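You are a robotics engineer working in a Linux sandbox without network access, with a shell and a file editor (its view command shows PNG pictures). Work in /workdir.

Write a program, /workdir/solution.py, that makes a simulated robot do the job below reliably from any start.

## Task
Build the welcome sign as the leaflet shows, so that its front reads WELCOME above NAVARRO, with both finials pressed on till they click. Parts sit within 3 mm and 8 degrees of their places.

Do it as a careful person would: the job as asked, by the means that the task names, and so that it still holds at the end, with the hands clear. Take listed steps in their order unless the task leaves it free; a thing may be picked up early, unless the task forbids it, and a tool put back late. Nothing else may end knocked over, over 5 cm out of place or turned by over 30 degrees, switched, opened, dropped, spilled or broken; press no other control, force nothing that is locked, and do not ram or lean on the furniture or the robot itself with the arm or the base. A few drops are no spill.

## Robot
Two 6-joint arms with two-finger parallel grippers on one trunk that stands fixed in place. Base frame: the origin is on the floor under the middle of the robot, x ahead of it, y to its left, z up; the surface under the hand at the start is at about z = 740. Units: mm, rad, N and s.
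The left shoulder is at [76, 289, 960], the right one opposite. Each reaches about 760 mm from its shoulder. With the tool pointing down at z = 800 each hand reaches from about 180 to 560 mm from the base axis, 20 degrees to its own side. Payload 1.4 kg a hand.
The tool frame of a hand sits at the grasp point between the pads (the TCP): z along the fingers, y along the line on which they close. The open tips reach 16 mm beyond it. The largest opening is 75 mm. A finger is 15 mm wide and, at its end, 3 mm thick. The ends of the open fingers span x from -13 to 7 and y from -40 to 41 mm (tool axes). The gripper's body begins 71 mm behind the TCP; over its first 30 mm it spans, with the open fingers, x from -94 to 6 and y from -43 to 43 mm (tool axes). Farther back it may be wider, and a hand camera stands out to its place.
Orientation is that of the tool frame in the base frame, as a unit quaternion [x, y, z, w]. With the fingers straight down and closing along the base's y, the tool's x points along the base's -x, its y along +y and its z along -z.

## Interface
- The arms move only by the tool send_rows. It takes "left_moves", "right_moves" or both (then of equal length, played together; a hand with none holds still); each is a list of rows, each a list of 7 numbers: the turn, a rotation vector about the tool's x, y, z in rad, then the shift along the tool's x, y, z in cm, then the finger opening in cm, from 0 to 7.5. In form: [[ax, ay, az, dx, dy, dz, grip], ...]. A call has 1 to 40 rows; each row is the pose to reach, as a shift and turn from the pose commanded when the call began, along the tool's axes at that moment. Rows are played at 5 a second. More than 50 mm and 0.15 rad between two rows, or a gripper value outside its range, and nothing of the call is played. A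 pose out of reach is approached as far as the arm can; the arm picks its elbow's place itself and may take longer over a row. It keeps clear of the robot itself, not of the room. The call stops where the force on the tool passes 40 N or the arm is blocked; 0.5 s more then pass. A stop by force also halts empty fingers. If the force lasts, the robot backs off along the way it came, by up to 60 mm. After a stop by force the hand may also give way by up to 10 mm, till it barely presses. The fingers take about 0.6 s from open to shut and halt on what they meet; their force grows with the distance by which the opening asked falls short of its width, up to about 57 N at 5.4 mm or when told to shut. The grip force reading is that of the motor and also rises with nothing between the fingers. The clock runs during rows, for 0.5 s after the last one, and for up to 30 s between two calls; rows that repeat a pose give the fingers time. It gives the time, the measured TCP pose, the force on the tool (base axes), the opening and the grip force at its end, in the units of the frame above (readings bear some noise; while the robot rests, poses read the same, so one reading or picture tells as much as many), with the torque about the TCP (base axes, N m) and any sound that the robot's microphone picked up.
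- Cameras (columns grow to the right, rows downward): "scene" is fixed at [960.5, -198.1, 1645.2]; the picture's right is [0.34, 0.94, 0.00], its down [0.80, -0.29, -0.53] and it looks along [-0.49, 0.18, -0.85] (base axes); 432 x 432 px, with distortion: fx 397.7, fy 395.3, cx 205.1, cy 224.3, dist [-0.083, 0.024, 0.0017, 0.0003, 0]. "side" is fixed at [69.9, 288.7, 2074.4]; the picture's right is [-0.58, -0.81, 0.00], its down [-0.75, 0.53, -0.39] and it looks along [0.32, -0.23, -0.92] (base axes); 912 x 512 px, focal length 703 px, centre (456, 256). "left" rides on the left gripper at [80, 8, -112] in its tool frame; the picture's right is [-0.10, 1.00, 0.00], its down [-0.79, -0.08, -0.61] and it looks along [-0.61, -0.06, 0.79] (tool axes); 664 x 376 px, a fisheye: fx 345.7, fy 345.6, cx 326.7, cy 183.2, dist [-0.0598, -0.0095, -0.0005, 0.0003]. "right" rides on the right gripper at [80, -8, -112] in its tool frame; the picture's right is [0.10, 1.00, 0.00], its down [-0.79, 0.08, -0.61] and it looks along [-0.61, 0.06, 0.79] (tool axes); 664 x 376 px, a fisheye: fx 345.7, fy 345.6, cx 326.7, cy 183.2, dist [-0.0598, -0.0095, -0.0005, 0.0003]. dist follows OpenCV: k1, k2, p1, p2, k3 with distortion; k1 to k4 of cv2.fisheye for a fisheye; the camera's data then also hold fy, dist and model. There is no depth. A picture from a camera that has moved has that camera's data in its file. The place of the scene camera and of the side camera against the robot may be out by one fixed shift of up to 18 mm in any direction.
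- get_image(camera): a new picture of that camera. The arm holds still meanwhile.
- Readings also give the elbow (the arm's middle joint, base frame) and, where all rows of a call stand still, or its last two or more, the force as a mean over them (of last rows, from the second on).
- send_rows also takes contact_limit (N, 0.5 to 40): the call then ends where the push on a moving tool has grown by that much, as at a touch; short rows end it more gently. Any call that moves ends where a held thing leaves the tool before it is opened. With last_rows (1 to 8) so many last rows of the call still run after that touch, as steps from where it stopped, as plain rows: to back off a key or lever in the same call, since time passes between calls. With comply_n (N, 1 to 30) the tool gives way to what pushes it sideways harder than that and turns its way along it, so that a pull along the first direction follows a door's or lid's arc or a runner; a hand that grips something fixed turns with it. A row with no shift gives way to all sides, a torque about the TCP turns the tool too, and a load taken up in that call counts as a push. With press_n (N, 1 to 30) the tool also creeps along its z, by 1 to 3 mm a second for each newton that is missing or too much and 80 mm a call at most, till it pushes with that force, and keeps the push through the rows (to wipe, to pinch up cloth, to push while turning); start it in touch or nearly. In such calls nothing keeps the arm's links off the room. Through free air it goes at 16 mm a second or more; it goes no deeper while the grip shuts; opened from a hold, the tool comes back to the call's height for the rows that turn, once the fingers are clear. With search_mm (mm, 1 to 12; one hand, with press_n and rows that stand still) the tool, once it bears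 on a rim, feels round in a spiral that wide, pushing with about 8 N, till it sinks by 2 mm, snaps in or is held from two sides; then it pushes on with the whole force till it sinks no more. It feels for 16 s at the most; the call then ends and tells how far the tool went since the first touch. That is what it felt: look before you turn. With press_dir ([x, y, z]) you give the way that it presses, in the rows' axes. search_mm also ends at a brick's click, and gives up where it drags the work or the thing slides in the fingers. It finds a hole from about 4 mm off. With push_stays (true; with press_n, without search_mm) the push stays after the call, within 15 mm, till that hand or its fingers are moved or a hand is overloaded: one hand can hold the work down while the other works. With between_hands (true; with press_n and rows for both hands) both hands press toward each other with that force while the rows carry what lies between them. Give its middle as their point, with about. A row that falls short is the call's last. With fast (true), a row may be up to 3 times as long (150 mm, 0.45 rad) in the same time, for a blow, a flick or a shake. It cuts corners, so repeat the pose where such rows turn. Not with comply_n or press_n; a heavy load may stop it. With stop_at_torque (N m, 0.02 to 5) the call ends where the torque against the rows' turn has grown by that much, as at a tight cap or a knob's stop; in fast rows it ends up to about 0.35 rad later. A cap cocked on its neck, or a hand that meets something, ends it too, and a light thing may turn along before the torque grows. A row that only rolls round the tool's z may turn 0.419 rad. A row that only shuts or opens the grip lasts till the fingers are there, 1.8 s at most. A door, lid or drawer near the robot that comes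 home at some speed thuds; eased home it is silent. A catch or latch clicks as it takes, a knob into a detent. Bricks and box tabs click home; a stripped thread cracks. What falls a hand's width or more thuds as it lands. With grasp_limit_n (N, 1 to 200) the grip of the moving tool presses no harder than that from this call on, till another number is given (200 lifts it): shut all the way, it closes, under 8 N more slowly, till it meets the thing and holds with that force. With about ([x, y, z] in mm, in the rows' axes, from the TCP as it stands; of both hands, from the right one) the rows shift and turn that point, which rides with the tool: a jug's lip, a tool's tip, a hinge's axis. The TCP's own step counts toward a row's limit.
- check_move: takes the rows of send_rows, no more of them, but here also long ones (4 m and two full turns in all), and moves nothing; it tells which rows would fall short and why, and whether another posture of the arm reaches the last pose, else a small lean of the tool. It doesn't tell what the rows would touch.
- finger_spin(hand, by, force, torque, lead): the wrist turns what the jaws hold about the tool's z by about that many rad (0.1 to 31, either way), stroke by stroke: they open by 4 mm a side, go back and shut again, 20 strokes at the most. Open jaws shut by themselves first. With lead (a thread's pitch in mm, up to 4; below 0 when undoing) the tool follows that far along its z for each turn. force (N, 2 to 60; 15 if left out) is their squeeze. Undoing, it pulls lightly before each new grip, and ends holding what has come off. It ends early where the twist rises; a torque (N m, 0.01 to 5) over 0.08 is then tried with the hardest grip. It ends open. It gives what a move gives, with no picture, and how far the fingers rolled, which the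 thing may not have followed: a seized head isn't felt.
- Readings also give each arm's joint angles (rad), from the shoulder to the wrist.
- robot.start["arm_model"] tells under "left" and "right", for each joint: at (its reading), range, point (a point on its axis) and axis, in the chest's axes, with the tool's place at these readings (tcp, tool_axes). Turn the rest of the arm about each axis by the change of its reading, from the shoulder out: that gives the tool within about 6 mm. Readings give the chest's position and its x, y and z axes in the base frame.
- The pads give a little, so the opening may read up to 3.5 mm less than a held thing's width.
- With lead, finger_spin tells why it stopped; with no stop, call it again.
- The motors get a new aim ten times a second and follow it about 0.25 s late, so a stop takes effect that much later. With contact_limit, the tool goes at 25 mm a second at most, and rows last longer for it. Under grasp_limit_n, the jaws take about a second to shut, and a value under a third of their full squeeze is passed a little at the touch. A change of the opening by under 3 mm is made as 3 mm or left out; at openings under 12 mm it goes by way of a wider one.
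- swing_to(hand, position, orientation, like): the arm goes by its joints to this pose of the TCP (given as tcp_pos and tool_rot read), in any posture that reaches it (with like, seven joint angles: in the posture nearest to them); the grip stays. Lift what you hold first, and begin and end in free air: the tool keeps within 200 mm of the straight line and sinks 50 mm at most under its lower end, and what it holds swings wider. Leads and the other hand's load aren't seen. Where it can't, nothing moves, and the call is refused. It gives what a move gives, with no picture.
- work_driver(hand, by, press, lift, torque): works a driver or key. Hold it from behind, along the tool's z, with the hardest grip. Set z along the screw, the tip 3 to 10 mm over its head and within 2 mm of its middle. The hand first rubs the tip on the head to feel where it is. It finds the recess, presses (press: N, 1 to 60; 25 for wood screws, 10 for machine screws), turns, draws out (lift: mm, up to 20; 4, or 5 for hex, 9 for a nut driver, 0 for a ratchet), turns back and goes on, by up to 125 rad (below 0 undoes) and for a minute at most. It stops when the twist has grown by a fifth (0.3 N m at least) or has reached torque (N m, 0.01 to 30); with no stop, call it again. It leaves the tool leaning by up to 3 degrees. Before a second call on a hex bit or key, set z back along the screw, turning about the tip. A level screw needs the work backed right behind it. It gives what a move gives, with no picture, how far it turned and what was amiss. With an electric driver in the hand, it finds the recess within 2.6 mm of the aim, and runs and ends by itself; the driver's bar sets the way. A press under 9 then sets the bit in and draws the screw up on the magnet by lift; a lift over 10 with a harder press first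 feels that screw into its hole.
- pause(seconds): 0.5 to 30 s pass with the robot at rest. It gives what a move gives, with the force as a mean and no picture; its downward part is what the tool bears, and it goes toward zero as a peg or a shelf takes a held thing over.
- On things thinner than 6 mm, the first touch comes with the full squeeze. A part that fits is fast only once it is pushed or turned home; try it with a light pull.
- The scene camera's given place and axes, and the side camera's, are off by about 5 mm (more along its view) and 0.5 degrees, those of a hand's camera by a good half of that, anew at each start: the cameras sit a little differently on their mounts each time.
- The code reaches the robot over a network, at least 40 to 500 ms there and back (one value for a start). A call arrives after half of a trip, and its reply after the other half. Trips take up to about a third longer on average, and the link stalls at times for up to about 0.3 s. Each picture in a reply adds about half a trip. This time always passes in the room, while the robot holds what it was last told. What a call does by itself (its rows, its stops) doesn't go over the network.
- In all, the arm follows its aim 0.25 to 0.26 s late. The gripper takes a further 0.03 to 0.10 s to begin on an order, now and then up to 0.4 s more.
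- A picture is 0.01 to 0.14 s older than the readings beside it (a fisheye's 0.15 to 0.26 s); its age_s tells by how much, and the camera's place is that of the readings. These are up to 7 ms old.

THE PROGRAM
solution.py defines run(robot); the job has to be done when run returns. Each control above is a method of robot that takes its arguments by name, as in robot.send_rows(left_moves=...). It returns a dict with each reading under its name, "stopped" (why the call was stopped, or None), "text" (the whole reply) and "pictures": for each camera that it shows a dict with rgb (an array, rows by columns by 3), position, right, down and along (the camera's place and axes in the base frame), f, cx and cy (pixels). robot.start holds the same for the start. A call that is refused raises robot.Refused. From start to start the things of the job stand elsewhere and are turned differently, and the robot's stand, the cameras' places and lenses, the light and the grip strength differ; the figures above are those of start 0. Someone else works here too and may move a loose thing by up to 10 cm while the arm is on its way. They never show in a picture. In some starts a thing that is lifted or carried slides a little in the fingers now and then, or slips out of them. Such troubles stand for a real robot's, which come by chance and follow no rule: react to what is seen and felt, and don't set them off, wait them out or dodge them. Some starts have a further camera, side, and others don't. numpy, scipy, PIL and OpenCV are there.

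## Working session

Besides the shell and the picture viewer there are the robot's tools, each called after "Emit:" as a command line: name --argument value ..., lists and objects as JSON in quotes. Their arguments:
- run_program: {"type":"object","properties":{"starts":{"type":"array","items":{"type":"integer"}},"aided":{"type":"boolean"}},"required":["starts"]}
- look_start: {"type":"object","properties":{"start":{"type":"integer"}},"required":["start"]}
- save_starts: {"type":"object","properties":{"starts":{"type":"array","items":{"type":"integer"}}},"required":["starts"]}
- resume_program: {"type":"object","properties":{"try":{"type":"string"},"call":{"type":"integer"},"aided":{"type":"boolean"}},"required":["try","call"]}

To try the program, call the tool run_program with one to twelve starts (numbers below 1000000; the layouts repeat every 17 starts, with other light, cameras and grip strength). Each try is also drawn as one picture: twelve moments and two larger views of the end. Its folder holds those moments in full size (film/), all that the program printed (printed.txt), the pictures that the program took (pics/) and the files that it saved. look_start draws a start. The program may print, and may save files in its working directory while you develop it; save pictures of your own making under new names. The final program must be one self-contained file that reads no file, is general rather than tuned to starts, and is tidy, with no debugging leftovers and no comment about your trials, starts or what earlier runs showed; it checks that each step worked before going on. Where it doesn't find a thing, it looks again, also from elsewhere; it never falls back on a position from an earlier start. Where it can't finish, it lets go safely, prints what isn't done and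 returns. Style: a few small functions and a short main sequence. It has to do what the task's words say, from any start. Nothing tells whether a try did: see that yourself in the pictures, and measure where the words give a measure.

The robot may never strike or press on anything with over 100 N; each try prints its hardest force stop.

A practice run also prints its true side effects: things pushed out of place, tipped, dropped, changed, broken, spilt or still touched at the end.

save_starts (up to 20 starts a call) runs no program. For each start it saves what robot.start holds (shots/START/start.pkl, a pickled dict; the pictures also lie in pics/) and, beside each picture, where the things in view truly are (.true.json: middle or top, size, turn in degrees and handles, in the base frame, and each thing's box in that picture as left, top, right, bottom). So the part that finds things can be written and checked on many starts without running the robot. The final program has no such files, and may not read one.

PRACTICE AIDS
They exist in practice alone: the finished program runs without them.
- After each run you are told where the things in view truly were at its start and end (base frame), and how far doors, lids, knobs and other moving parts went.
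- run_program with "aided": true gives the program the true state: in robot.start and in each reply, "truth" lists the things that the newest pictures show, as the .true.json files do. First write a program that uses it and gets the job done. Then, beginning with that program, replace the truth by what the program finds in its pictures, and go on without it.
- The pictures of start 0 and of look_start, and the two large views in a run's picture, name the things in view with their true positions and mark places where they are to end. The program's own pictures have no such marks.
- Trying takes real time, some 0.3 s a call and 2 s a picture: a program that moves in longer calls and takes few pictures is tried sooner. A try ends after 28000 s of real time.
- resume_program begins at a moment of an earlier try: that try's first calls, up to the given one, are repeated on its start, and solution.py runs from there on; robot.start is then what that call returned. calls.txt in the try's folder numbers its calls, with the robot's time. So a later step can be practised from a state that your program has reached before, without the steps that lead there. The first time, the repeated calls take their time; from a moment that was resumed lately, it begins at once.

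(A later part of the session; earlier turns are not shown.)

```bash
cd /workdir/src; cat 30_vision.py 33_read.py 35_find.py
```

```text
# ---------------------------------------------------------------- pictures

def hand_hulls(opening):
    """Convex pieces, as points in the tool frame, that cover the gripper as its own camera sees it."""
    hulls = [list(itertools.product((-94, 9), np.linspace(-62, 62, 9), (-70, -105)))]
    for s in (-1, 1):
        rings = [[(x, s * (opening / 2 + y), z) for x in (back, 7) for y in (0, thick)] for z, back, thick in FINGER]
        hulls += [a + b for a, b in zip(rings, rings[1:])]
    return [np.array(hull, float) for hull in hulls]


def table_colour(rgb):
    """The colour of the green table in a camera's picture."""
    smooth = cv2.GaussianBlur(rgb.astype(np.float32), (0, 0), 2) + 1
    red, green = smooth[..., 0], smooth[..., 1]
    lit = green > 50
    greenest = np.percentile((red / green)[lit], 15)
    return np.median(smooth[lit & (red / green < greenest + 0.06)], axis=0)


class View:
    """A hand camera's picture, with the camera's pose and maps of the colours in it."""

    def __init__(self, picture, camera, table, mount, opening):
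        self.focal = np.array([picture["f"], picture["fy"]])
        self.middle, self.bend = np.array([picture["cx"], picture["cy"]]), np.array(picture["dist"])
        self.camera, self.tool = camera, camera @ inv(mount)
        self.rgb, self.balance = np.ascontiguousarray(picture["rgb"], np.uint8), np.float32([0.81, 1, 0.835] / table)
        red, green, blue = cv2.split(cv2.GaussianBlur(self.rgb * self.balance, (0, 0), 0.8) + 0.06)
        warm, cold = np.log(red / green), np.log(blue / green)
        tint = warm + 0.4 * cold  # from green to red, and much the same in blue shade and in yellow sun
        brass = ramp(cold, -0.42, -0.55) * ramp(tint, 0.15, 0.07) * ramp(warm, -0.1, 0.0)
        colours = (ramp(tint, -0.195, -0.135) * ramp(tint, 0.13, 0.07) * ramp(cold, -0.3, -0.2),
                   np.maximum(ramp(warm, 0.15, 0.27) * ramp(tint, -0.05, 0.03), ramp(tint, 0.08, 0.15)),
                   ramp(warm, 0.0, 0.08) * ramp(cold, -0.1, -0.2) * ramp(tint, -0.15, -0.08) * ramp(tint, 0.24, 0.16),
                   brass, ramp(tint, -0.135, -0.195) * (1 - brass), ramp(green, 0.75, 0.55))
        self.colours = [np.uint8(255 * colour) for colour in colours]
        self.lens = self.lens_mask()
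        self.clear = blank(self.lens, (self.project(apply(self.tool, hull)) for hull in hand_hulls(opening)))
        self.clear = cv2.erode(self.clear, np.ones((3, 3)))

    def lens_mask(self):
        """Where the fisheye's circle holds a picture."""
        inside = np.zeros(self.rgb.shape[:2], np.uint8)
        cv2.circle(inside, tuple(int(c) for c in self.middle), int(0.93 * self.focal[0]), 255, -1)
        inside[:4], inside[-4:], inside[:, :4], inside[:, -4:] = 0, 0, 0, 0
        return inside

    @property
    def eye(self):
        return self.camera[:3, 3]

    def project(self, points):
        x, y, z = np.moveaxis((points - self.eye) @ self.camera[:3, :3], -1, 0)
        radius = np.hypot(x, y) + 1e-9
        angle = np.minimum(np.arctan2(radius, z), 1.45)
        scale = angle * np.polyval([*self.bend[::-1], 1], angle * angle) / radius
        return np.stack([x * scale, y * scale], -1) * self.focal + self.middle

    def light(self, pixels):
        """The picture at these pixels, balanced so that the table has the same colour in every camera."""
        return sample(self.rgb, pixels, cv2.INTER_CUBIC) * 255 * self.balance

    def shows(self, points):
        """Which of the points lie in the picture and clear of the gripper."""
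        return sample(self.clear, self.project(np.reshape(points, (1, -1, 3))))[0] > 0.99

    def pixels_at(self, height):
        """Where the places of the table's map, raised by a height, lie in the picture."""
        coarse = self.project(plane(shift(z=TABLE + height), MAP_X[::2] + CELL / 2, MAP_Y[::2] + CELL / 2))
        return cv2.resize(np.float32(coarse), (len(MAP_X), len(MAP_Y)))


def blank(mask, groups):
    """A copy of a mask, with the convex hull of each group of pixels set to 0."""
    mask = mask.copy()
    for pixels in groups:
        cv2.fillConvexPoly(mask, cv2.convexHull(np.int32(pixels.round())), 0)
    return mask


def sample(image, pixels, smooth=cv2.INTER_LINEAR):
    """The image's values, from 0 to 1, at pixels given as an array of shape (n, m, 2)."""
    return cv2.remap(image, np.float32(pixels), None, smooth) / np.float32(255)


def plane(M, xs, ys):
    """The grid of points xs by ys in a pose's x-y plane."""
    return apply(M, np.stack([*np.meshgrid(xs, ys), np.zeros((len(ys), len(xs)))], -1))


def cover(view, solid, where, others):
    """How much of a part's solid the view shows in its colour; 1 if the view cannot tell."""
    points = apply(where, solid.centre + 0.65 * (solid.points - solid.centre))
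    seen = view.shows(points) & ~blocked(points, view.eye, others)
    if seen.mean() < 0.7 or np.linalg.norm(points[0] - view.eye) > 330:
        return 1.0
    return sample(view.colours[solid.colour], view.project(points[None, seen])).mean()


# ---------------------------------------------------------------- fitting a shape's edges

STEP = 0.5
SWEEPS = np.kron(np.eye(6), np.linspace(-3.5, 3.5, 30)[:, None])


class Scan:
    """How strongly a view shows an edge along the normal of each visible edge sample of a shape."""

    def __init__(self, view, shape, where, others, reach):
        rows = shape.edges(apply(inv(where), view.eye))
        points = apply(where, rows[:, :3])
        pixels = view.project(points)
        clear = view.lens if isinstance(shape, Fingers) else view.clear
        seen = (sample(clear, pixels[None])[0] > 0.99) & ~blocked(points, view.eye, [Part(shape, where), *others])
        for part in (part for part in others if part.host and shape.holes):
            seen &= (rows[:, 9] != HOLE) | (distances(points, part) > 3)
        rows, self.points, self.pixels = rows[seen], points[seen], pixels[seen]
        self.count = len(rows)
        if not self.count:
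            return
        along, inward = (view.project(self.points + 0.1 * rows[:, i:i + 3] @ where[:3, :3].T) - self.pixels for i in (3, 6))
        along = unit(along)
        self.normals = along[:, ::-1] * [1, -1]
        self.normals *= np.where((self.normals * inward).sum(1) > 0, -1, 1)[:, None]
        self.offsets = np.arange(-reach - 3, reach + 3.01, STEP)
        across = self.pixels[:, None] + self.offsets[:, None] * self.normals[:, None]
        profile = sum(view.light(across + k * along[:, None]) for k in (-1, 0, 1)) / 3
        inside = np.zeros(across.shape[:2], np.float32)
        for colour in np.unique(rows[:, 10]).astype(int):
            inside[rows[:, 10] == colour] = sample(view.colours[colour], across[rows[:, 10] == colour])
        inside = np.maximum(inside, 0.8 * ramp(profile.max(-1), 0.2, 0.1))
        self.lit = profile.max((1, 2)) > 0.25
        drop = profile[:, 4:-8] - profile[:, 8:-4]
        self.slope = np.where(rows[:, 9:10] == HOLE, np.maximum(drop[..., 0], 0), np.linalg.norm(drop, axis=-1))
        fitting = np.maximum(inside[:, :-12], inside[:, 2:-10])
        fitting = np.where(rows[:, 9:10] == CREASE, np.minimum(fitting, inside[:, 10:-2]), fitting)
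        level = np.minimum(profile[:, 4:-8].max(-1), profile[:, 8:-4].max(-1))
        self.strength = fitting * self.slope / (self.slope + 0.04 + 0.08 * level)
        self.offsets = self.offsets[6:-6]
        arms = self.points - apply(where, middle_of(shape))
        moves = [np.eye(3)[i] for i in range(3)] + [np.radians(np.cross(np.eye(3)[i], arms)) for i in range(3)]
        self.gain = np.stack([((view.project(self.points + 0.1 * m) - self.pixels) * self.normals).sum(1) * 10
                              for m in moves], 1)

    def peaks(self):
        """Each sample's best edge: its offset in pixels and its strength."""
        before, at, after = self.slope[:, :-2], self.slope[:, 1:-1], self.slope[:, 2:]
        worth = self.strength[:, 1:-1] * ((at >= before) & (at > after))
        best = (worth * np.exp(-0.7 * (self.offsets[1:-1] / self.offsets[-1]) ** 2)).argmax(1)
        i = np.arange(self.count)
        a, b, c = before[i, best], at[i, best], after[i, best]
        finer = np.clip(0.5 * (a - c) / np.minimum(a - 2 * b + c, -1e-9), -1, 1)
        return self.offsets[best + 1] + finer * STEP, worth[i, best]


def moved(where, shape, step):
    """The pose after a step along and about the base frame's axes through the shape's middle."""
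    middle = apply(where, middle_of(shape))
    return shift(*middle) @ nudge(step) @ shift(*-middle) @ where


class Fit:
    """The pose at which a shape's edges lie best on those in the views.

    doubt holds the standard deviations of the guess, along and about the given axes. share tells
    how many of the visible edge samples were met, and count how many there are.
    """

    def __init__(self, views, shape, guess, doubt, others=(), axes=np.eye(3), search=True):
        self.shape, self.others, self.pose = shape, others, guess
        self.views = views
        self.spread = np.kron(np.eye(2), axes) * np.array(doubt, float)
        self.state, self.share, self.count = np.zeros(6), 0.0, 0
        if search:
            self.search(guess)
        for _ in range(5):
            if self.refine(guess, 3.5) < 0.5:
                break
        self.refine(guess, 2.0)
        if shape is FINIAL and cover(views[0], shape.solids[1], self.pose, others) < 0.45:
            self.share /= 2  # the ball looks the same wherever the collar points

    def scans(self, reach):
        others = [part.along_with(self.shape, self.pose) for part in self.others]
        return [s for s in (Scan(v, self.shape, self.pose, others, reach) for v in self.views) if s.count]

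    def search(self, guess):
        """Tries many poses within the doubt, ever closer around the best ones."""
        dice = np.random.default_rng(0)
        for width, reach in ((1.0, 24), (0.4, 10)):
            scans = self.scans(reach)
            if not scans:
                return
            gain = np.vstack([s.gain for s in scans]) @ self.spread
            strength = np.vstack([s.strength for s in scans])
            telling = (gain @ inv(gain.T @ gain + 10 * np.eye(6)) * gain).sum(1)
            weight = (telling / telling.sum() + 1 / len(gain)) / 2
            tries = dice.normal(size=(700, 6)) * width
            for blur in (3, 2, 1.5, 1):
                soft = np.pad(cv2.GaussianBlur(np.float32(strength), (13, 1), blur), ((0, 0), (1, 1)))
                column = np.clip(np.rint((tries @ gain.T + reach) / STEP).astype(int) + 1, 0, soft.shape[1] - 1)
                worth = soft[np.arange(len(soft)), column] @ weight - 0.004 * ((self.state + tries) ** 2).sum(1)
                best = tries[np.argsort(-worth)[:14]]
                near = np.repeat(best, 22, 0) + dice.normal(size=(308, 6)) * 0.1 * width * blur
                tries = np.vstack([best, near, best[0] + SWEEPS * width])
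            self.state = self.state + best[0]
            self.pose = moved(guess, self.shape, self.spread @ self.state)

    def refine(self, guess, reach):
        """Moves the edges onto the nearest ones seen; returns how many pixels they went."""
        scans = self.scans(reach)
        self.count = sum(s.lit.sum() for s in scans)
        if not self.count:
            return 0
        gain = np.vstack([s.gain for s in scans]) @ self.spread
        offset, strength = np.hstack([s.peaks() for s in scans])
        change = np.zeros(6)
        for width in np.geomspace(reach / 2, reach / 4, 5):
            weight = ramp(strength, 0.15, 0.6) / (1 + ((offset - gain @ change) / width) ** 2) ** 2
            change = np.linalg.solve(gain.T @ (gain * weight[:, None]) + np.eye(6), gain.T @ (weight * offset) - self.state)
        self.state = self.state + change
        self.pose = moved(guess, self.shape, self.spread @ self.state)
        met = (strength > 0.3) & (np.abs(offset - gain @ change) < 0.8)
        self.share = met[np.hstack([s.lit for s in scans])].mean()
        return np.abs(gain @ change).max()

    @property
    def met(self):
        return self.share * self.count

    def good(self, share=0.55, count=25):
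        return self.share >= share and self.count >= count
# ---------------------------------------------------------------- reading a block's letter

GLYPHS = {  # width and height in mm, and strokes as x-y digit pairs on a grid from 0 to 8
    "A": (19, 22, "004880 2262"), "C": (19, 21, "827150301103051738587786"), "E": (16, 21, "80000888 0474"),
    "L": (15, 21, "080080"), "M": (18, 18, "0008418880"), "N": (16, 22, "00088088"),
    "O": (18, 19, "50718385775838170503113050"), "R": (17, 22, "00086887856303 4380"),
    "V": (19, 22, "084088"), "W": (20, 16, "0820476088")}
FACES = ((shift(0, -8, 29) @ turn(x=90), 1.0), (shift(0, 0, 46), 0.43))
FLIPS = (np.eye(4), turn(z=180), shift(z=46) @ turn(x=180), shift(z=46) @ turn(y=180))


def glyph(letter, size):
    """The letter as a dark-on-white picture of 27 by 29 pixels of a millimetre."""
    width, height, strokes = GLYPHS[letter]
    picture = np.full((29 * 4, 27 * 4), 255, np.uint8)
    for stroke in strokes.split():
        points = (np.array(list(stroke), float).reshape(-1, 2) / 8 - 0.5) * [width, -height] * size
        cv2.polylines(picture, [np.int32(points * 4 + [54, 58])], False, 0, 14, cv2.LINE_AA)
    return cv2.GaussianBlur(np.float32(cv2.resize(picture, (27, 29), interpolation=cv2.INTER_AREA)), (0, 0), 1.0)


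TEMPLATES = {letter: [glyph(letter, size) for size in (0.92, 1.0, 1.08)] for letter in GLYPHS}


def letter_scores(view, where, others=()):
    """How well each letter matches the front and top of a block at this pose; above 0 speaks for it."""
    scores = np.zeros(len(GLYPHS))
    for face, scale in FACES:
        grid = plane(where @ face, np.arange(-15, 16) * scale, np.arange(16, -17, -1) * scale)
        pixels = view.project(grid)
        detail = np.linalg.det([pixels[16, 17] - pixels[16, 16], pixels[17, 16] - pixels[16, 16]])
        inner = grid[5:-5:2, 5:-5:2].reshape(-1, 3)
        seen = (view.shows(inner) & ~blocked(inner, view.eye, others)).mean()
        if detail > 0.1 and seen > 0.9:
            picture = view.light(pixels).mean(-1)
            picture = np.minimum(picture / (cv2.blur(cv2.dilate(picture, np.ones((7, 7))), (7, 7)) + 0.02), 0.92)
            match = [max(cv2.matchTemplate(picture, t, cv2.TM_CCOEFF_NORMED).max() for t in sizes) for sizes in TEMPLATES.values()]
            scores += (np.array(match) * ramp(picture[5:-5, 5:-5].std(), 0.02, 0.05) - 0.5) * min(detail, 1)
    return scores
# ---------------------------------------------------------------- finding parts on the table

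CELL = 2.0
MAP_X, MAP_Y = np.arange(132, 900, CELL), np.arange(-680, 680, CELL)


def column_map(views, colour, heights, known=()):
    """For each place on the table, how many of the views show this colour at all the heights above it.

    What the known parts account for is left out.
    """
    bodies = [apply(part.pose, solid.points + 2 * np.sign((solid.points - solid.centre).round(3)))
              for part in known for solid in part.shape.solids if solid.colour == colour]
    total, seen = np.zeros((2, len(MAP_Y), len(MAP_X)), np.float32)
    for view in views:
        pixels, unknown = [view.pixels_at(height) for height in heights], blank(view.clear, map(view.project, bodies))
        clear = np.min([sample(unknown, p) for p in pixels], axis=0) * ramp(from_point(view.eye), 650, 350)
        total += clear * np.min([sample(view.colours[colour], p) for p in pixels], axis=0)
        seen += clear
    return np.float32((total + 0.003) / (seen + 0.01))


def from_point(point):
    """A map of the distance from a point."""
    return np.hypot(*np.meshgrid(MAP_X - point[0], MAP_Y - point[1]))


def footprints(chart, size, yaws, least):
    """Poses on the table where the chart shows a rectangle of this size, the clearest first."""
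    radius = int(np.hypot(*size) / 2 / CELL) + 4
    x, y = np.meshgrid(*[np.arange(-radius, radius + 1) * CELL] * 2)
    scores = []
    for yaw in np.radians(yaws):
        beyond = np.maximum(np.abs(x * np.cos(yaw) + y * np.sin(yaw)) - size[0] / 2,
                            np.abs(y * np.cos(yaw) - x * np.sin(yaw)) - size[1] / 2)
        inside, ring = ramp(beyond, 0.5, -1.5), (beyond > 1) & (beyond < 6)
        scores.append(cv2.filter2D(chart, -1, np.float32(inside / inside.sum() - 0.8 * ring / ring.sum())))
    best, which = np.max(scores, axis=0), np.argmax(scores, axis=0)
    rows, columns = np.nonzero((best > least) & (best == cv2.dilate(best, np.ones((7, 7)))))
    order = np.argsort(-best[rows, columns])
    return [shift(MAP_X[c], MAP_Y[r], TABLE) @ turn(z=yaws[which[r, c]]) for r, c in zip(rows[order], columns[order])]


def find_base(view, doubt, others=()):
    """The fit of the sign's base wherever the view shows it, or None."""
    spots = footprints(column_map([view], WOOD, [26]), (344, 116), np.arange(-140, -39, 3), 0.25)
    fits = [Fit([view], BASE, spot @ shift(z=26), doubt, others) for spot in spots[:4]]
    return max((f for f in fits if f.good(0.5, 120)), key=lambda f: f.met, default=None)


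def best_views(views, shape, where):
    """The views that show most of a part at this pose, the best first."""
    points = apply(where, shape.points)
    shown = {view: view.shows(points).mean() for view in views}
    return sorted((view for view in views if shown[view] > 0.65),
                  key=lambda view: np.linalg.norm(view.eye - points.mean(0)) / shown[view] ** 4)


def read_block(fits, flips):
    """The block that these fits show, turned so that its letter reads right, with each letter's score."""
    first = fits[0].pose
    turns = [min(FLIPS, key=lambda flip: np.linalg.norm(step_of(inv(first) @ fit.pose @ flip))) for fit in fits]
    scores = np.array([sum(letter_scores(fit.views[0], fit.pose @ t @ flip, fit.others) for fit, t in zip(fits, turns))
                       for flip in flips])
    best = scores.max(1).argmax()
    return Part(BLOCK, first @ FLIPS[best], scores[best])


def sunk(shape, where, others):
    """How deep a part at this pose would be in the table or in other parts."""
    points = apply(where, shape.points)
    return -min(0, points[:, 2].min() - TABLE, *(distances(points, other).min() for other in others))


def fits_near(views, shape, guess, doubt, others):
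    """How well the views bear out a guess, from 0 to 1, and their good fits that agree with the best one, which comes first."""
    least = 0.75 if doubt is PROPPED else shape.least
    doubt = np.multiply(doubt, [1, 1, 1, 0.3, 0.3, 0.3] if shape in (RAIL, HOLDER) else 1)
    fits = sorted((Fit([view], shape, guess, doubt, others) for view in best_views(views, shape, guess)[:3]), key=lambda fit: -fit.share * fit.good(0))
    agreed = [fit for fit in fits if fit.good(least) and distances(apply(fit.pose, shape.points), Part(shape, fits[0].pose)).max() < 9
              and sunk(shape, fit.pose, others) < sunk(shape, guess, others) + 6]
    return np.mean([fit.share if fit in agreed else 0.3 for fit in fits] or [0]), agreed


def part_at(views, shape, guesses, doubt, others):
    """The part that the views show best near one of the guesses, or None.

    One view will do if it is a very clear one, or if the part stands as it did at the start.
    """
    support, fits = max((fits_near(views, shape, guess, doubt, others) for guess in guesses), key=lambda found: found[0])
    if fits:
        part = read_block(fits, FLIPS[:2] if doubt is UPRIGHT else FLIPS) if shape is BLOCK else Part(shape, fits[0].pose)
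        part.support, read = support - 0.12 * (doubt is PROPPED), part.scores.max() if shape is BLOCK else 1
        plain = doubt is UPRIGHT and read > 0.15
        return part if plain or ((len(fits) > 1 or part.support > 0.75) and read > -0.05) else None


FORWARD, BACKWARD, SIDEWAYS = turn(x=90), turn(x=-90), turn(y=90)
LARGE = (  # how parts stand or lie: the heights to look for their colour at, their outline and their turns
    (RAIL, [4, 21], (344, 32), [np.eye(4)]), (HOLDER, [3, 22], (140, 70), [np.eye(4)]))
STANDING = (*LARGE, (BLOCK, [10, 25, 40], (34, 20), [np.eye(4)]), (FINIAL, [8, 29], (22, 22), [np.eye(4)]),
            (POST, [28, 54, 80], (26, 26), [turn(z=yaw) for yaw in (0, 30, 60)]))
FALLEN = ((BLOCK, [4, 14], (32, 46), [FORWARD]), (BLOCK, [6, 28], (46, 18), [SIDEWAYS]),
          (FINIAL, [8, 16], (22, 36), [turn(x=86), turn(x=-86)]), (RAIL, [31], (344, 22), [FORWARD, BACKWARD]),
          (POST, [6, 20], (24, 76), [shift(y=-12) @ FORWARD, shift(y=12) @ BACKWARD]))
UPRIGHT, FLAT, PROPPED = (5, 5, 0.5, 0.5, 0.5, 10), (5, 5, 1.5, 1.5, 1.5, 10), (6, 6, 6, 14, 14, 14)
STOCK = {RAIL: 1, HOLDER: 1, BLOCK: 14, POST: 2, FINIAL: 2}


def lacking(parts, shape):
    return sum(part.shape is shape for part in parts) < STOCK[shape]


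def wanted(parts, part):
    """Whether such a part is lacking, and no other one is where it is."""
    foot = apply(part.pose, [0, 0, 22]) if part.shape is POST else part.middle
    return lacking(parts, part.shape) and all(distances(np.array([part.middle, foot]), other).min() > 3 for other in parts)


def guesses_for(views, parts, area, looks, floor=0):
    """Lacking shapes, each with a group of poses at which the views may show it, on a floor that high above the table."""
    for shape, heights, size, facings in (look for look in looks if lacking(parts, look[0])):
        for holder in (part for part in parts if part.shape is HOLDER and shape is POST and tilt(facings[0]) < 45):
            yield from ((shape, [holder.pose @ shift(x, 0, 24 - TENON)]) for x in (-35, 35))
        chart = column_map(views, shape.solids[0].colour, np.add(heights, floor), parts) * area
        count = 2 * (STOCK[shape] - sum(part.shape is shape for part in parts)) + 2
        for spot in footprints(chart, size, np.arange(-180, 0, 3 if shape is RAIL else 10), 0.25)[:count]:
            yield shape, [shift(z=floor) @ spot @ shift(*facing[:3, 3]) @ resting(shape, facing) for facing in facings]


def sightings(views, parts, groups, doubt):
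    """The lacking parts that the views show near these groups of guesses."""
    for shape, guesses in groups:
        if wanted(parts, Part(shape, guesses[0])):
            part = part_at(views, shape, guesses, doubt, list(parts))
            if part:
                log("   seen", part, part.pose, part.support)
                yield part


def admit(parts, seen):
    for part in seen:
        if wanted(parts, part):
            log("found", part, part.pose, part.support)
            parts.append(part)


def stray(views, parts, area):
    """The place, over the table or the base, where the views show the colour of a lacking part most clearly, or None."""
    colours = {shape.solids[0].colour for shape in (BLOCK, FINIAL, POST, RAIL) if lacking(parts, shape)}
    charts = [np.max([area * 0] + [area * column_map(views, colour, [height], parts) for colour in colours], axis=0) for height in (10, 38)]
    chart = cv2.blur(np.where(over(parts[0]), *charts[::-1]), (9, 9))
    row, column = np.unravel_index(chart.argmax(), chart.shape)
    return np.array([MAP_X[column], MAP_Y[row], TABLE + 10]) if chart.max() > 0.35 else None


def over(base, margin=0):
    """A map of the places that the base covers."""
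    return distances(plane(shift(z=TABLE + 13), MAP_X, MAP_Y), base) < margin
```

```bash
cd /workdir/src; cat 40_arm.py 45_calibrate.py 50_scene.py
```

```text
# ---------------------------------------------------------------- the arms

OPEN, EMPTY = 75.0, 6.0
STIFFNESS = np.array([80, 80, 80, 10, 10, 10])  # N m for each rad by which a joint is commanded past where it stands
STICTION = np.array([0.4, 0.55, -0.55, 1, 1, 1])  # degrees of shaking that free the joints of their friction
ERROR_DOUBT = np.array([0.7, 1, 1.5, 2.5, 2, 2] + [0.4, 0.4] + [10, 6, 4] + [1, 1, 1, 0.4, 0.4, 0.4])
NO_FORCE = np.zeros(3)


def camera_of(picture):
    axes = np.array([picture["right"], picture["down"], picture["along"]]).T
    return pose(Rotation.from_matrix(axes).as_matrix(), picture["position"])


def from_robot(tools, mount):
    """The room that the hand and its camera have to the robot's stand and shoulders."""
    x, y, z = np.moveaxis((tools @ mount)[..., :3, 3], -1, 0)
    from_stand = np.hypot(np.maximum(x - 160, 0), np.maximum(z - 843, 0)) - 30
    return np.min([from_stand, np.hypot(x - 60, np.abs(y) - 300) - 110, tools[..., 0, 3] - 192], axis=0)


def eased(count):
    share = np.arange(1, count + 1) / count
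    return share * share * (3 - 2 * share)


def row_count(start, goal, pace):
    step = step_of(inv(start) @ goal)
    return int(1.5 * max(np.linalg.norm(step[:3]) / pace, np.linalg.norm(step[3:]) / min(pace / 2, 7))) + 1


class Arm:
    """One arm with its camera. All its poses are true ones, corrected by the calibration."""

    def __init__(self, robot, name, side):
        self.robot, self.name, self.side = robot, name, side
        self.error, self.droop, self.strain, self.heard = np.zeros(len(ERROR_DOUBT)), np.zeros(6), 0, ""
        self.note(robot.start)
        picture = robot.start["pictures"][name]
        self.given_mount = self.mount = inv(self.read) @ camera_of(picture)
        self.table = table_colour(picture["rgb"])
        self.command, self.goal, self.grip, self.held, self.hold = self.read, self.pose, OPEN, None, None
        self.rest = aim((280, 420 * side, 955), 0, 5)

    def note(self, reply):
        self.reply = reply
        self.read = pose(Rotation.from_quat(reply[self.name + "_tool_rot"]).as_matrix(), reply[self.name + "_tcp_pos"])
        self.pose = self.corrected(self.read, self.error)
        self.opening = reply[self.name + "_gripper_width"]
        self.heard += str(reply.get("heard", ""))

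    @staticmethod
    def joint_error(q, error):
        """Offsets of the joints and their sag under the arm's weight."""
        return error[:6] + [0, error[6] * np.sin(np.radians(q[1])), 0, error[7] * np.sin(np.radians(q[1:4].sum())), 0, 0]

    def corrected(self, read, error):
        q = inverse(self.side, read)
        true = forward(self.side, q + self.joint_error(q, error)) @ inv(forward(self.side, q)) @ read
        return shift(*error[8:11]) @ true @ nudge(error[11:])

    def true_joints(self, goals):
        return inverse(self.side, shift(*-self.error[8:11]) @ goals @ inv(nudge(self.error[11:])))

    def joints(self, goal):
        """The joints' readings with the tool at the goal, or as near as they allow."""
        q = self.true_joints(goal)
        return np.clip(q - self.joint_error(q, self.error), JOINT_LOW - 1.5, JOINT_HIGH + 1.5)

    def tool_at(self, q):
        return self.corrected(forward(self.side, q), self.error)

    def from_robot(self, q):
        """The room to the robot's body at these joint readings, both as it is read and as it truly is."""
        true = shift(*self.error[8:11]) @ forward(self.side, q + self.error[:6])
        return np.minimum(from_robot(forward(self.side, q), self.given_mount), from_robot(true, self.mount) + 5)

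    def leeway(self, goals):
        """Degrees that the nearest joint has left to its limit; below 0 a goal is out of reach or too near the robot."""
        q = self.true_joints(goals) - self.error[:6]
        return np.minimum(np.minimum(q - JOINT_LOW, JOINT_HIGH - q).min(-1), self.from_robot(q) - 2)

    def give(self, q, force, lever=NO_FORCE):
        """Degrees by which the soft joints give when the tool pushes with a force (N) at a lever from the TCP."""
        here = forward(self.side, q)
        moves = [forward(self.side, q + np.degrees(1e-4) * joint) @ inv(here) for joint in np.eye(6)]
        point = here[:3, 3] + lever
        return np.degrees([(apply(move, point) - point) @ force / 0.1 for move in moves] / STIFFNESS)

    def call(self, control, **arguments):
        try:
            return getattr(self.robot, control)(**arguments)
        except self.robot.Refused as refusal:
            self.goal = self.corrected(self.command, self.error)
            raise Trouble(f"{control} was refused: {refusal}") from refusal

    def look(self):
        picture = self.call("get_image", camera=self.name)["pictures"][self.name]
        read = camera_of(picture) @ inv(self.given_mount)
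        view = View(picture, self.corrected(read, self.error) @ self.mount, self.table, self.mount, self.opening)
        view.read, self.read, self.pose = read, read, view.tool
        return view

    def anchor(self):
        """Commands the arm outright, in free air, since rows count from the last commanded pose."""
        self.note(self.call("swing_to", hand=self.name, position=self.command[:3, 3].tolist(),
                            orientation=Rotation.from_matrix(self.command[:3, :3]).as_quat().tolist()))

    def play(self, angles):
        """Plays joint angles, one set a row."""
        if self.from_robot(np.array(angles)).min() < min(self.from_robot(inverse(self.side, self.read)) - 6, -8):
            self.goal = self.corrected(self.command, self.error)
            raise Trouble(f"the {self.name} hand would come too near the robot")
        self.strain = 0
        commands = in_small_steps(self.command, [forward(self.side, q + self.droop) for q in angles])
        for first in range(0, len(commands), 40):
            steps = [step_of(inv(self.command) @ command) for command in commands[first:first + 40]]
            rows = [[*np.radians(s[3:]).tolist(), *(s[:3] / 10).tolist(), float(self.grip) / 10] for s in steps]
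            self.note(self.call("send_rows", **{self.name + "_moves": rows}))
            self.command = commands[first:first + 40][-1]
            if self.reply["stopped"] or "out of reach" in self.reply["text"]:
                short, self.command = np.linalg.norm((self.command - self.read)[:3, 3]), self.read
                if self.reply["stopped"] or short > 12:
                    self.goal = self.pose
                    raise Trouble(self.reply["stopped"] or f"the {self.name} arm fell short of its goal")
        if self.held and self.opening < EMPTY:
            raise Trouble(f"the {self.held} has slipped out of the fingers")

    def move(self, goal, pace=40.0):
        """Moves the tool along a straight line, by about pace mm a row at most."""
        angles = [self.joints(blend(self.goal, goal, share)) for share in eased(row_count(self.goal, goal, pace))]
        self.goal = goal
        self.play(angles + angles[-1:])

    def feel(self, *steps, lever=NO_FORCE, shake=0.7, calm=10):
        """Goes through steps of (goal, force, rows), shaking the joints so that friction bends neither way nor force."""
        angles, start, strain = [], self.goal, self.strain
        for goal, force, count in steps:
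            give = self.give(self.joints(goal), force, lever)
            angles += [self.joints(blend(start, goal, t)) + strain + (give - strain) * t for t in np.arange(1, count + 1) / count]
            start, strain = goal, give
        sizes = np.r_[np.full(len(angles), shake), np.linspace(shake, 0, calm + 1)]
        angles, self.goal = angles + angles[-1:] * (calm + 1), start
        self.play([q + STICTION * size * (-1) ** (i // 2) for i, (q, size) in enumerate(zip(angles, sizes))])
        self.strain = strain

    def settle(self, goal):
        """Brings the tool to a goal in free air as exactly as can be, and learns how far the arm droops there."""
        for _ in range(3):
            self.feel((goal, NO_FORCE, row_count(self.goal, goal, 12)))
            log("   settled", goal[:3, 3] - self.pose[:3, 3], self.droop)
            self.droop = np.clip(self.droop + 0.65 * (self.joints(goal) - inverse(self.side, self.read)), -2.5, 2.5)
            if np.linalg.norm(goal[:3, 3] - self.pose[:3, 3]) < 2.5:
                return

        self.grip = opening
        self.play([self.joints(self.goal)] * 4)


def in_small_steps(start, commands):
    """The commands with rows put in wherever a step would be too long for one."""
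    rows = []
    for command in commands:
        step = step_of(inv(start) @ command)
        count = int(max(np.linalg.norm(step[:3]) / 48, np.linalg.norm(step[3:]) / 8)) + 1
        rows += [blend(start, command, (i + 1) / count) for i in range(count)]
        start = command
    return rows
# ---------------------------------------------------------------- calibration

UNCALIBRATED = (10, 9, 9, 2.2, 2.2, 2.5)
HIGH = 935.0


def looking_at(arm, point, yaw, lean, distance):
    """The tool pose from which the camera sees the point clear of the fingers."""
    tool = aim((0, 0, 0), yaw, lean)
    return shift(*(point - apply(tool @ arm.mount, np.array([0, -0.25, 0.97]) * distance))) @ tool


def first_sight_of_base(arm):
    for x, y, yaw, lean in ((440, 120, -10, 22), (330, 80, -10, 8), (400, 160, -25, 12), (330, 0, 0, 15)):
        arm.move(aim((x, y * arm.side, HIGH + 25), yaw * arm.side, lean))
        view = arm.look()
        fit = find_base(view, UNCALIBRATED)
        if fit:
            return view, fit.pose
    raise Trouble("the sign's base was not found")


def varied_outlooks(arm, view, base, count):
    """Tool poses that show the whole base, in postures as unlike as can be, in a handy order."""
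    outline = apply(base, BASE.edges(np.array([0, 0, 200]))[::4, :3])
    goals = []
    for yaw, lean, along, across, far in np.random.default_rng(0).uniform((-75, -5, -80, -50, 200), (35, 45, 80, 50, 390), (900, 5)):
        goal = looking_at(arm, apply(base, [along, across, 0]), yaw * arm.side, lean, far)
        if goal[2, 3] > HIGH - 20 and goal[1, 3] * arm.side > -60 and goal[0, 3] < base[0, 3] + 40 and arm.leeway(goal) > 4:
            if view.shows(apply(view.tool @ inv(goal), outline)).mean() > 0.88:
                goals.append(goal)
    angles = inverse(arm.side, np.array([view.tool] + goals))
    apart = np.linalg.norm(angles[:, None] - angles, axis=-1)
    chosen, tour = [0], [0]
    for _ in goals[:count]:
        chosen.append(apart[chosen].min(0).argmax())
    while len(tour) < len(chosen):
        tour.append(min(set(chosen) - set(tour), key=lambda i: apart[tour[-1], i]))
    return [goals[i - 1] for i in tour[1:]]


def calibration_views(arm):
    """Views of the base from many sides, each with the base's pose in it."""
    view, base = first_sight_of_base(arm)
    sights = []
    for goal in varied_outlooks(arm, view, base, 10):
        arm.move(goal)
        view = arm.look()
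        fit = Fit([view], BASE, base, UNCALIBRATED)
        fit = fit if fit.good(0.78, 200) else find_base(view, UNCALIBRATED)
        if fit and fit.good(0.7, 200):
            sights.append((view, base := fit.pose))
    arm.move(arm.rest)
    return sights


def calibrate_mount(arm, views):
    """Finds where the camera sits against the fingers."""
    fits = [(view, Fit([view], Fingers(), view.tool, (4, 4, 4, 0, 0, 0))) for view in views]
    shifts = [(inv(view.tool) @ fit.pose)[:3, 3] for view, fit in fits if fit.good(0.6)]
    if shifts:
        arm.mount = shift(*-np.median(shifts, axis=0)) @ arm.mount


def calibrate(arms):
    """Finds the errors of both arms' joints and returns the pose of the base."""
    for arm in arms:
        arm.anchor()
        arm.move(arm.rest)
    for _ in range(3):
        sights = [calibration_views(arm) for arm in arms]
        if min(map(len, sights)) < 5:
            continue
        for arm, seen in zip(arms, sights):
            calibrate_mount(arm, [view for view, _ in seen])
        first = sights[0][0][1]
        doubt = np.r_[ERROR_DOUBT, ERROR_DOUBT]

        def base_at(x):
            return shift(x[-3], x[-2], TABLE + 26) @ turn(z=x[-1])

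        def misfits(x):
            return np.array([step_of(inv(base_at(x) @ inv(base) @ view.camera @ inv(arm.mount)) @ arm.corrected(view.read, error))
                             for arm, seen, error in zip(arms, sights, np.split(x[:-3], 2)) for view, base in seen])

        x = np.r_[0 * doubt, first[:2, 3], heading(first)]
        for loss in ("linear", "soft_l1"):
            x = least_squares(lambda x: np.r_[(misfits(x) / [1, 1, 1, 0.2, 0.2, 0.2]).ravel(), x[:-3] / doubt],
                              x, loss=loss, f_scale=1.5, diff_step=None, x_scale=np.r_[doubt, 3, 3, 1], max_nfev=8).x
        log("calibration", len(sights[0]), len(sights[1]), np.median(np.abs(misfits(x)), 0), np.abs(misfits(x)).max(0), x[:6], x[17:23])
        if np.percentile(np.linalg.norm(misfits(x)[:, :3], axis=1), 80) < 3:
            for arm, error in zip(arms, np.split(x[:-3], 2)):
                arm.error = error
                arm.note(arm.reply)
                arm.goal = arm.corrected(arm.command, error)
            return base_at(x)
    raise Trouble("the arms could not be calibrated on the sign's base")
# ---------------------------------------------------------------- the scene

ROWS = "NAVARRO", "WELCOME"


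def row(word, host, y):
    return [(BLOCK, letter, host, shift(PITCH * (i - 3), y, -SLOT_DEPTH)) for i, letter in enumerate(word)]


STEPS = (  # in the leaflet's order: the part, its letter, what it goes into, and where
    row(ROWS[0], BASE, -ROW_Y) + [(POST, "", BASE, shift(x, ROW_Y, -TENON)) for x in (POST_X, -POST_X)]
    + [(RAIL, "", BASE, shift(0, ROW_Y, SHOULDER - TENON + 22))] + [(FINIAL, "", RAIL, shift(x)) for x in (-POST_X, POST_X)]
    + row(ROWS[1], RAIL, 0))


def steps_left(scene):
    return [(shape, letter, host, local) for shape, letter, host, local in STEPS if not any(
        part.host and part.host.shape is host and np.linalg.norm(part.local[:3, 3] - local[:3, 3]) < 10
        for part in scene.all(shape) if part.host not in scene.arms)]


@functools.lru_cache(maxsize=None)
def hand_points(opening):
    """Points on the fingers, the gripper's body and the wrist, in the tool frame."""
    z, back, thick = np.array(FINGER[::-1]).T
    rings = [(x, side * (opening / 2 + y), at) for at in (16, 8, 0, -8, -16, -26, -38, -50, -62)
             for x in np.linspace(min(np.interp(at, z, back), -11), 6.5, 4)
             for y in (0, np.interp(at, z, thick)) for side in (-1, 1)]
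    return np.vstack([rings, skin(np.array([-44, 0, -110]), np.array([53, 50, 41]), 18), skin(np.array([-44, 0, -185]), np.full(3, 33), 22)])


def hand_corners(opening):
    """The fingertips, and the gripper's body with some room to spare."""
    return np.vstack([skin([-2, 0, 16], np.array([9, opening / 2 + 2, 0]), 99), skin([-44, 0, -110], np.array([56, 53, 44]), 199)])


CAMERA_POINTS, CAMERA_CORNERS = (skin([0, 2, -9], np.array([20, 19, 16]), gap) for gap in (12, 99))


def on_map(chart, points):
    """A map's values under the points."""
    return chart[np.clip(np.int32((points[..., 1] - MAP_Y[0]) / CELL), 0, len(MAP_Y) - 1),
                 np.clip(np.int32((points[..., 0] - MAP_X[0]) / CELL), 0, len(MAP_X) - 1)]


def depth_in(mask):
    """How far each place lies inside the mask, in mm; below 0 outside it."""
    inside, outside = (cv2.distanceTransform(np.uint8(m), cv2.DIST_L2, 5) for m in (mask, ~mask))
    return np.clip(inside - outside, -200, 200) * CELL


class Scene:
    """The arms, the table and the parts on it."""

    def __init__(self, arms, base):
        self.arms, self.base = arms, Part(BASE, base)
        self.parts, self.last_seen, self.tried, self.finished = [self.base], None, [], False
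        self.from_edge = self.from_leaflet = self.area = None

    def chart(self, views):
        """Maps the table's top, and the leaflet that stands on it."""
        green = cv2.morphologyEx(np.uint8(column_map(views, GREEN, [0]) > 0.5), cv2.MORPH_OPEN, np.ones((5, 5)))
        outline = max(cv2.findContours(green, cv2.RETR_EXTERNAL, cv2.CHAIN_APPROX_SIMPLE)[0], key=cv2.contourArea)
        table = cv2.fillConvexPoly(np.zeros_like(green), cv2.convexHull(outline), 1) > 0
        paper = table & (green == 0) & (cv2.blur(column_map(views, WHITE, [0]), (31, 31)) > 0.33)
        self.from_edge = depth_in(table)
        self.from_leaflet = -depth_in((green == 0) & (depth_in(depth_in(paper) > 35) > -52))
        reach = np.min([from_point((60, 300 * arm_side)) for arm_side in (-1, 1)], axis=0)
        self.area = np.float32((self.from_edge > 14) & (self.from_leaflet > 12) & (reach < 800) & (np.abs(MAP_Y) < 620)[:, None])

    def nearer_arm(self, point):
        return self.arms[int(point[1] < 0)]

    def all(self, shape):
        return [part for part in self.parts if part.shape is shape]

    def others(self, *parts):
        return [part for part in self.parts if part not in parts]

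    def incomplete(self):
        return [shape.name for shape in STOCK if shape is not HOLDER and lacking(self.parts, shape)]

    def empty_seats(self):
        return [(shape, host.pose @ local) for shape, _, kind, local in steps_left(self) for host in self.all(kind)]

    def name_letters(self):
        """Shares out the sign's letters among the blocks so that their scores agree best."""
        blocks, letters = self.all(BLOCK), "".join(ROWS)
        scores = [[block.scores[list(GLYPHS).index(letter)] for letter in letters] for block in blocks]
        for block, letter in zip(*linear_sum_assignment(np.reshape(scores, (-1, len(letters))), maximize=True)):
            blocks[block].letter = letters[letter]

    def forget(self, part):
        log("lost", part, part.pose)
        self.last_seen = part.middle
        if part.host in self.arms:
            part.host.held = None
        for other in self.parts:
            if other.host is part:
                other.put(other.pose)
        self.parts.remove(part)

    def review(self, view, *sighted):
        """Forgets the loose parts that are gone from their places."""
        for part in self.others(self.base, *sighted):
            if not part.host and cover(view, part.shape.solids[0], part.pose, self.others(part)) < 0.3:
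                self.forget(part)

    def room(self, points, ignore=()):
        """How far the nearest of the points is from the table, the leaflet and the parts."""
        height = points[:, 2] - TABLE
        room = height.min() + 4
        if self.from_leaflet is not None:
            room = min(room, (on_map(self.from_leaflet, points) + 0.25 * height).min())
        low, high = points.min(0) - 30, points.max(0) + 30
        for part in self.others(*ignore):
            reach = np.linalg.norm(part.shape.solids[0].half) + 40
            if (low - reach < part.middle).all() and (part.middle < high + reach).all():
                room = min(room, distances(points, part).min())
        return room

    def room_for_hand(self, arm, tool, opening, ignore=()):
        points = np.vstack([hand_points(round(opening)), apply(arm.mount, CAMERA_POINTS)])
        if arm.held:
            points, ignore = np.vstack([points, apply(arm.held.local, arm.held.shape.points)]), (*ignore, arm.held)
        return self.room(apply(tool, points), ignore)


def way_over(arm, goal, height):
    """Joint angles, row by row, that take the tool up to a height, across, and down to the goal."""
    stops = [arm.goal, *(shift(z=max(height - M[2, 3], 0)) @ M for M in (arm.goal, goal)), goal]
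    corners = np.array([arm.joints(stop) for stop in stops])
    lengths = [max(np.linalg.norm(a[:3, 3] - b[:3, 3]) / pace, np.abs(qa - qb).max() / 7) + 1e-3
               for a, b, qa, qb, pace in zip(stops, stops[1:], corners, corners[1:], (25, 42, 25))]
    along = eased(int(1.5 * sum(lengths)) + 1) * sum(lengths)
    return np.array([np.interp(along, np.cumsum([0] + lengths), joint) for joint in corners.T]).T


def travel(scene, arm, goal):
    """Takes the hand to a pose by the lowest way that clears everything, with the other hand at rest."""
    for other in scene.arms:
        if other is not arm and goal is not arm.rest and other.goal is not other.rest:
            travel(scene, other, other.rest)
    opening = arm.opening if arm.held else max(arm.opening, arm.grip)
    ends = [(M[:3, 3], scene.room_for_hand(arm, M, opening) - 3) for M in (arm.goal, goal)]
    best = (-np.inf, None)
    for height in np.arange(min(arm.goal[2, 3], goal[2, 3]), 1060, 25):
        angles = way_over(arm, goal, height)
        tools = [arm.tool_at(q) for q in np.vstack([angles, (angles[1:] + angles[:-1]) / 2])]
        spare = min(scene.room_for_hand(arm, tool, opening)
                    - min(20, *(room + 0.4 * np.linalg.norm(tool[:3, 3] - end) for end, room in ends)) for tool in tools)
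        spare = min(spare, 3 * (arm.from_robot(angles).min() - min(arm.from_robot(angles[[0, -1]]).min() - 1, 8)))
        best = max(best, (spare, angles), key=lambda option: option[0])
        if spare >= 0:
            break
    arm.goal = goal
    arm.play([*best[1], best[1][-1]])


def bearing(arm, point):
    """The direction of a point from the arm's shoulder, in degrees."""
    return np.degrees(np.arctan2(point[1] - 300 * arm.side, point[0] - 60))


def outlook(scene, arm, point, swerve, height):
    """A tool pose from which the camera looks down on a point as steeply as it can, or None."""
    yaw = bearing(arm, point) + swerve
    for outward, rise, lean in itertools.product((0, 30, 60, 100), (0, 35, 70), range(-22, 45, 4)):
        near, far = (looking_at(arm, point + [outward, 0, 0], yaw, lean, distance) for distance in (0, 1))
        goal = near + (far - near) * (height + rise - near[2, 3]) / (far - near)[2, 3]
        if arm.leeway(goal) > 5 and scene.room_for_hand(arm, goal, OPEN) > 20:
            return goal


def look_at(scene, arm, points, swerves=(0,)):
    """Views of these points, each from these sides, with the fingers wide open unless they hold something."""
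    views, arm.grip = [], 0 if arm.held else OPEN
    for point, swerve in itertools.product(points, swerves):
        goal = outlook(scene, arm, point, swerve, TABLE + 175)
        if goal is not None:
            travel(scene, arm, goal)
            views.append(arm.look())
    return views


def look_everywhere(scene, scatter):
    grid = np.array([(350, -190), (350, -50), (330, 130), (210, 110), (210, -50), (210, -190), (20, -120)])
    views = []
    for arm in scene.arms:
        points = np.c_[(grid + DICE.uniform(-scatter, scatter, grid.shape)) * [-arm.side, 1], np.full(len(grid), -16)]
        views += look_at(scene, arm, apply(scene.base.pose, points), [DICE.uniform(-scatter, scatter) / 2])
    return views


def look_around(scene, point):
    points = np.array([(0, 0, 0), (-50, 80, 0), (70, 0, 0), (-50, -80, 0)]) + [*point[:2], TABLE + 10]
    return look_at(scene, scene.nearer_arm(point), points)


def locate_base(scene, views):
    others = scene.others(scene.base)
    for view in best_views(views, BASE, scene.base.pose)[:3]:
        fit = Fit([view], BASE, scene.base.pose, (5, 5, 2, 0.4, 0.4, 2), others)
        fit = fit if fit.good(0.65, 120) else find_base(view, (5, 5, 2, 0.4, 0.4, 2), others)
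        if fit and fit.good(0.65, 120):
            return scene.base.put(level(fit.pose, TABLE + 26))


def look_into(scene, spot, swerve):
    """Looks closely at a place where a part may be: standing, fallen or propped up, on the table, on the base or in its seat."""
    log("stray", spot)
    views = look_at(scene, scene.nearer_arm(spot), [spot], np.array([-30, 0, 30]) + swerve)
    groups = [(shape, [where]) for shape, where in scene.empty_seats() if np.linalg.norm(where[:3, 3] - spot) < 150]
    for floor, area in ((0, ~over(scene.base, -12)), (26, over(scene.base, 12))):
        if (area & (from_point(spot) < 60)).any():
            groups += guesses_for(views, scene.parts, scene.area * area * (from_point(spot) < 170), STANDING + FALLEN, floor)
    seen = [part for doubt in (FLAT, PROPPED) for part in sightings(views, scene.parts, groups, doubt)]
    admit(scene.parts, sorted(seen, key=lambda part: -part.support))


def survey(scene):
    """Looks for the parts whose places are not known, until all are found. One that got lost is looked at closely."""
    for attempt in range(5):
        if not scene.incomplete():
            break
        lost, swerve = scene.last_seen is not None, DICE.uniform(-10, 10) * attempt
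        views = look_around(scene, scene.last_seen) if lost and attempt == 0 else look_everywhere(scene, 15 * attempt)
        if scene.area is None:
            scene.chart(views)
        locate_base(scene, views)
        for view in views:
            scene.review(view)
        area = scene.area.copy()
        admit(scene.parts, sightings(views, scene.parts, guesses_for(views, scene.parts, area, LARGE if lost else STANDING), UPRIGHT))
        for _ in range(6):
            spot = stray(views, scene.parts, area)
            if spot is not None:
                look_into(scene, spot, swerve)
                area[from_point(spot) < 45] = 0
        if lost and scene.incomplete():
            look_into(scene, scene.last_seen, swerve)
    if scene.incomplete():
        raise Stuck("could not find every " + " and ".join(scene.incomplete()))
    scene.name_letters()
```

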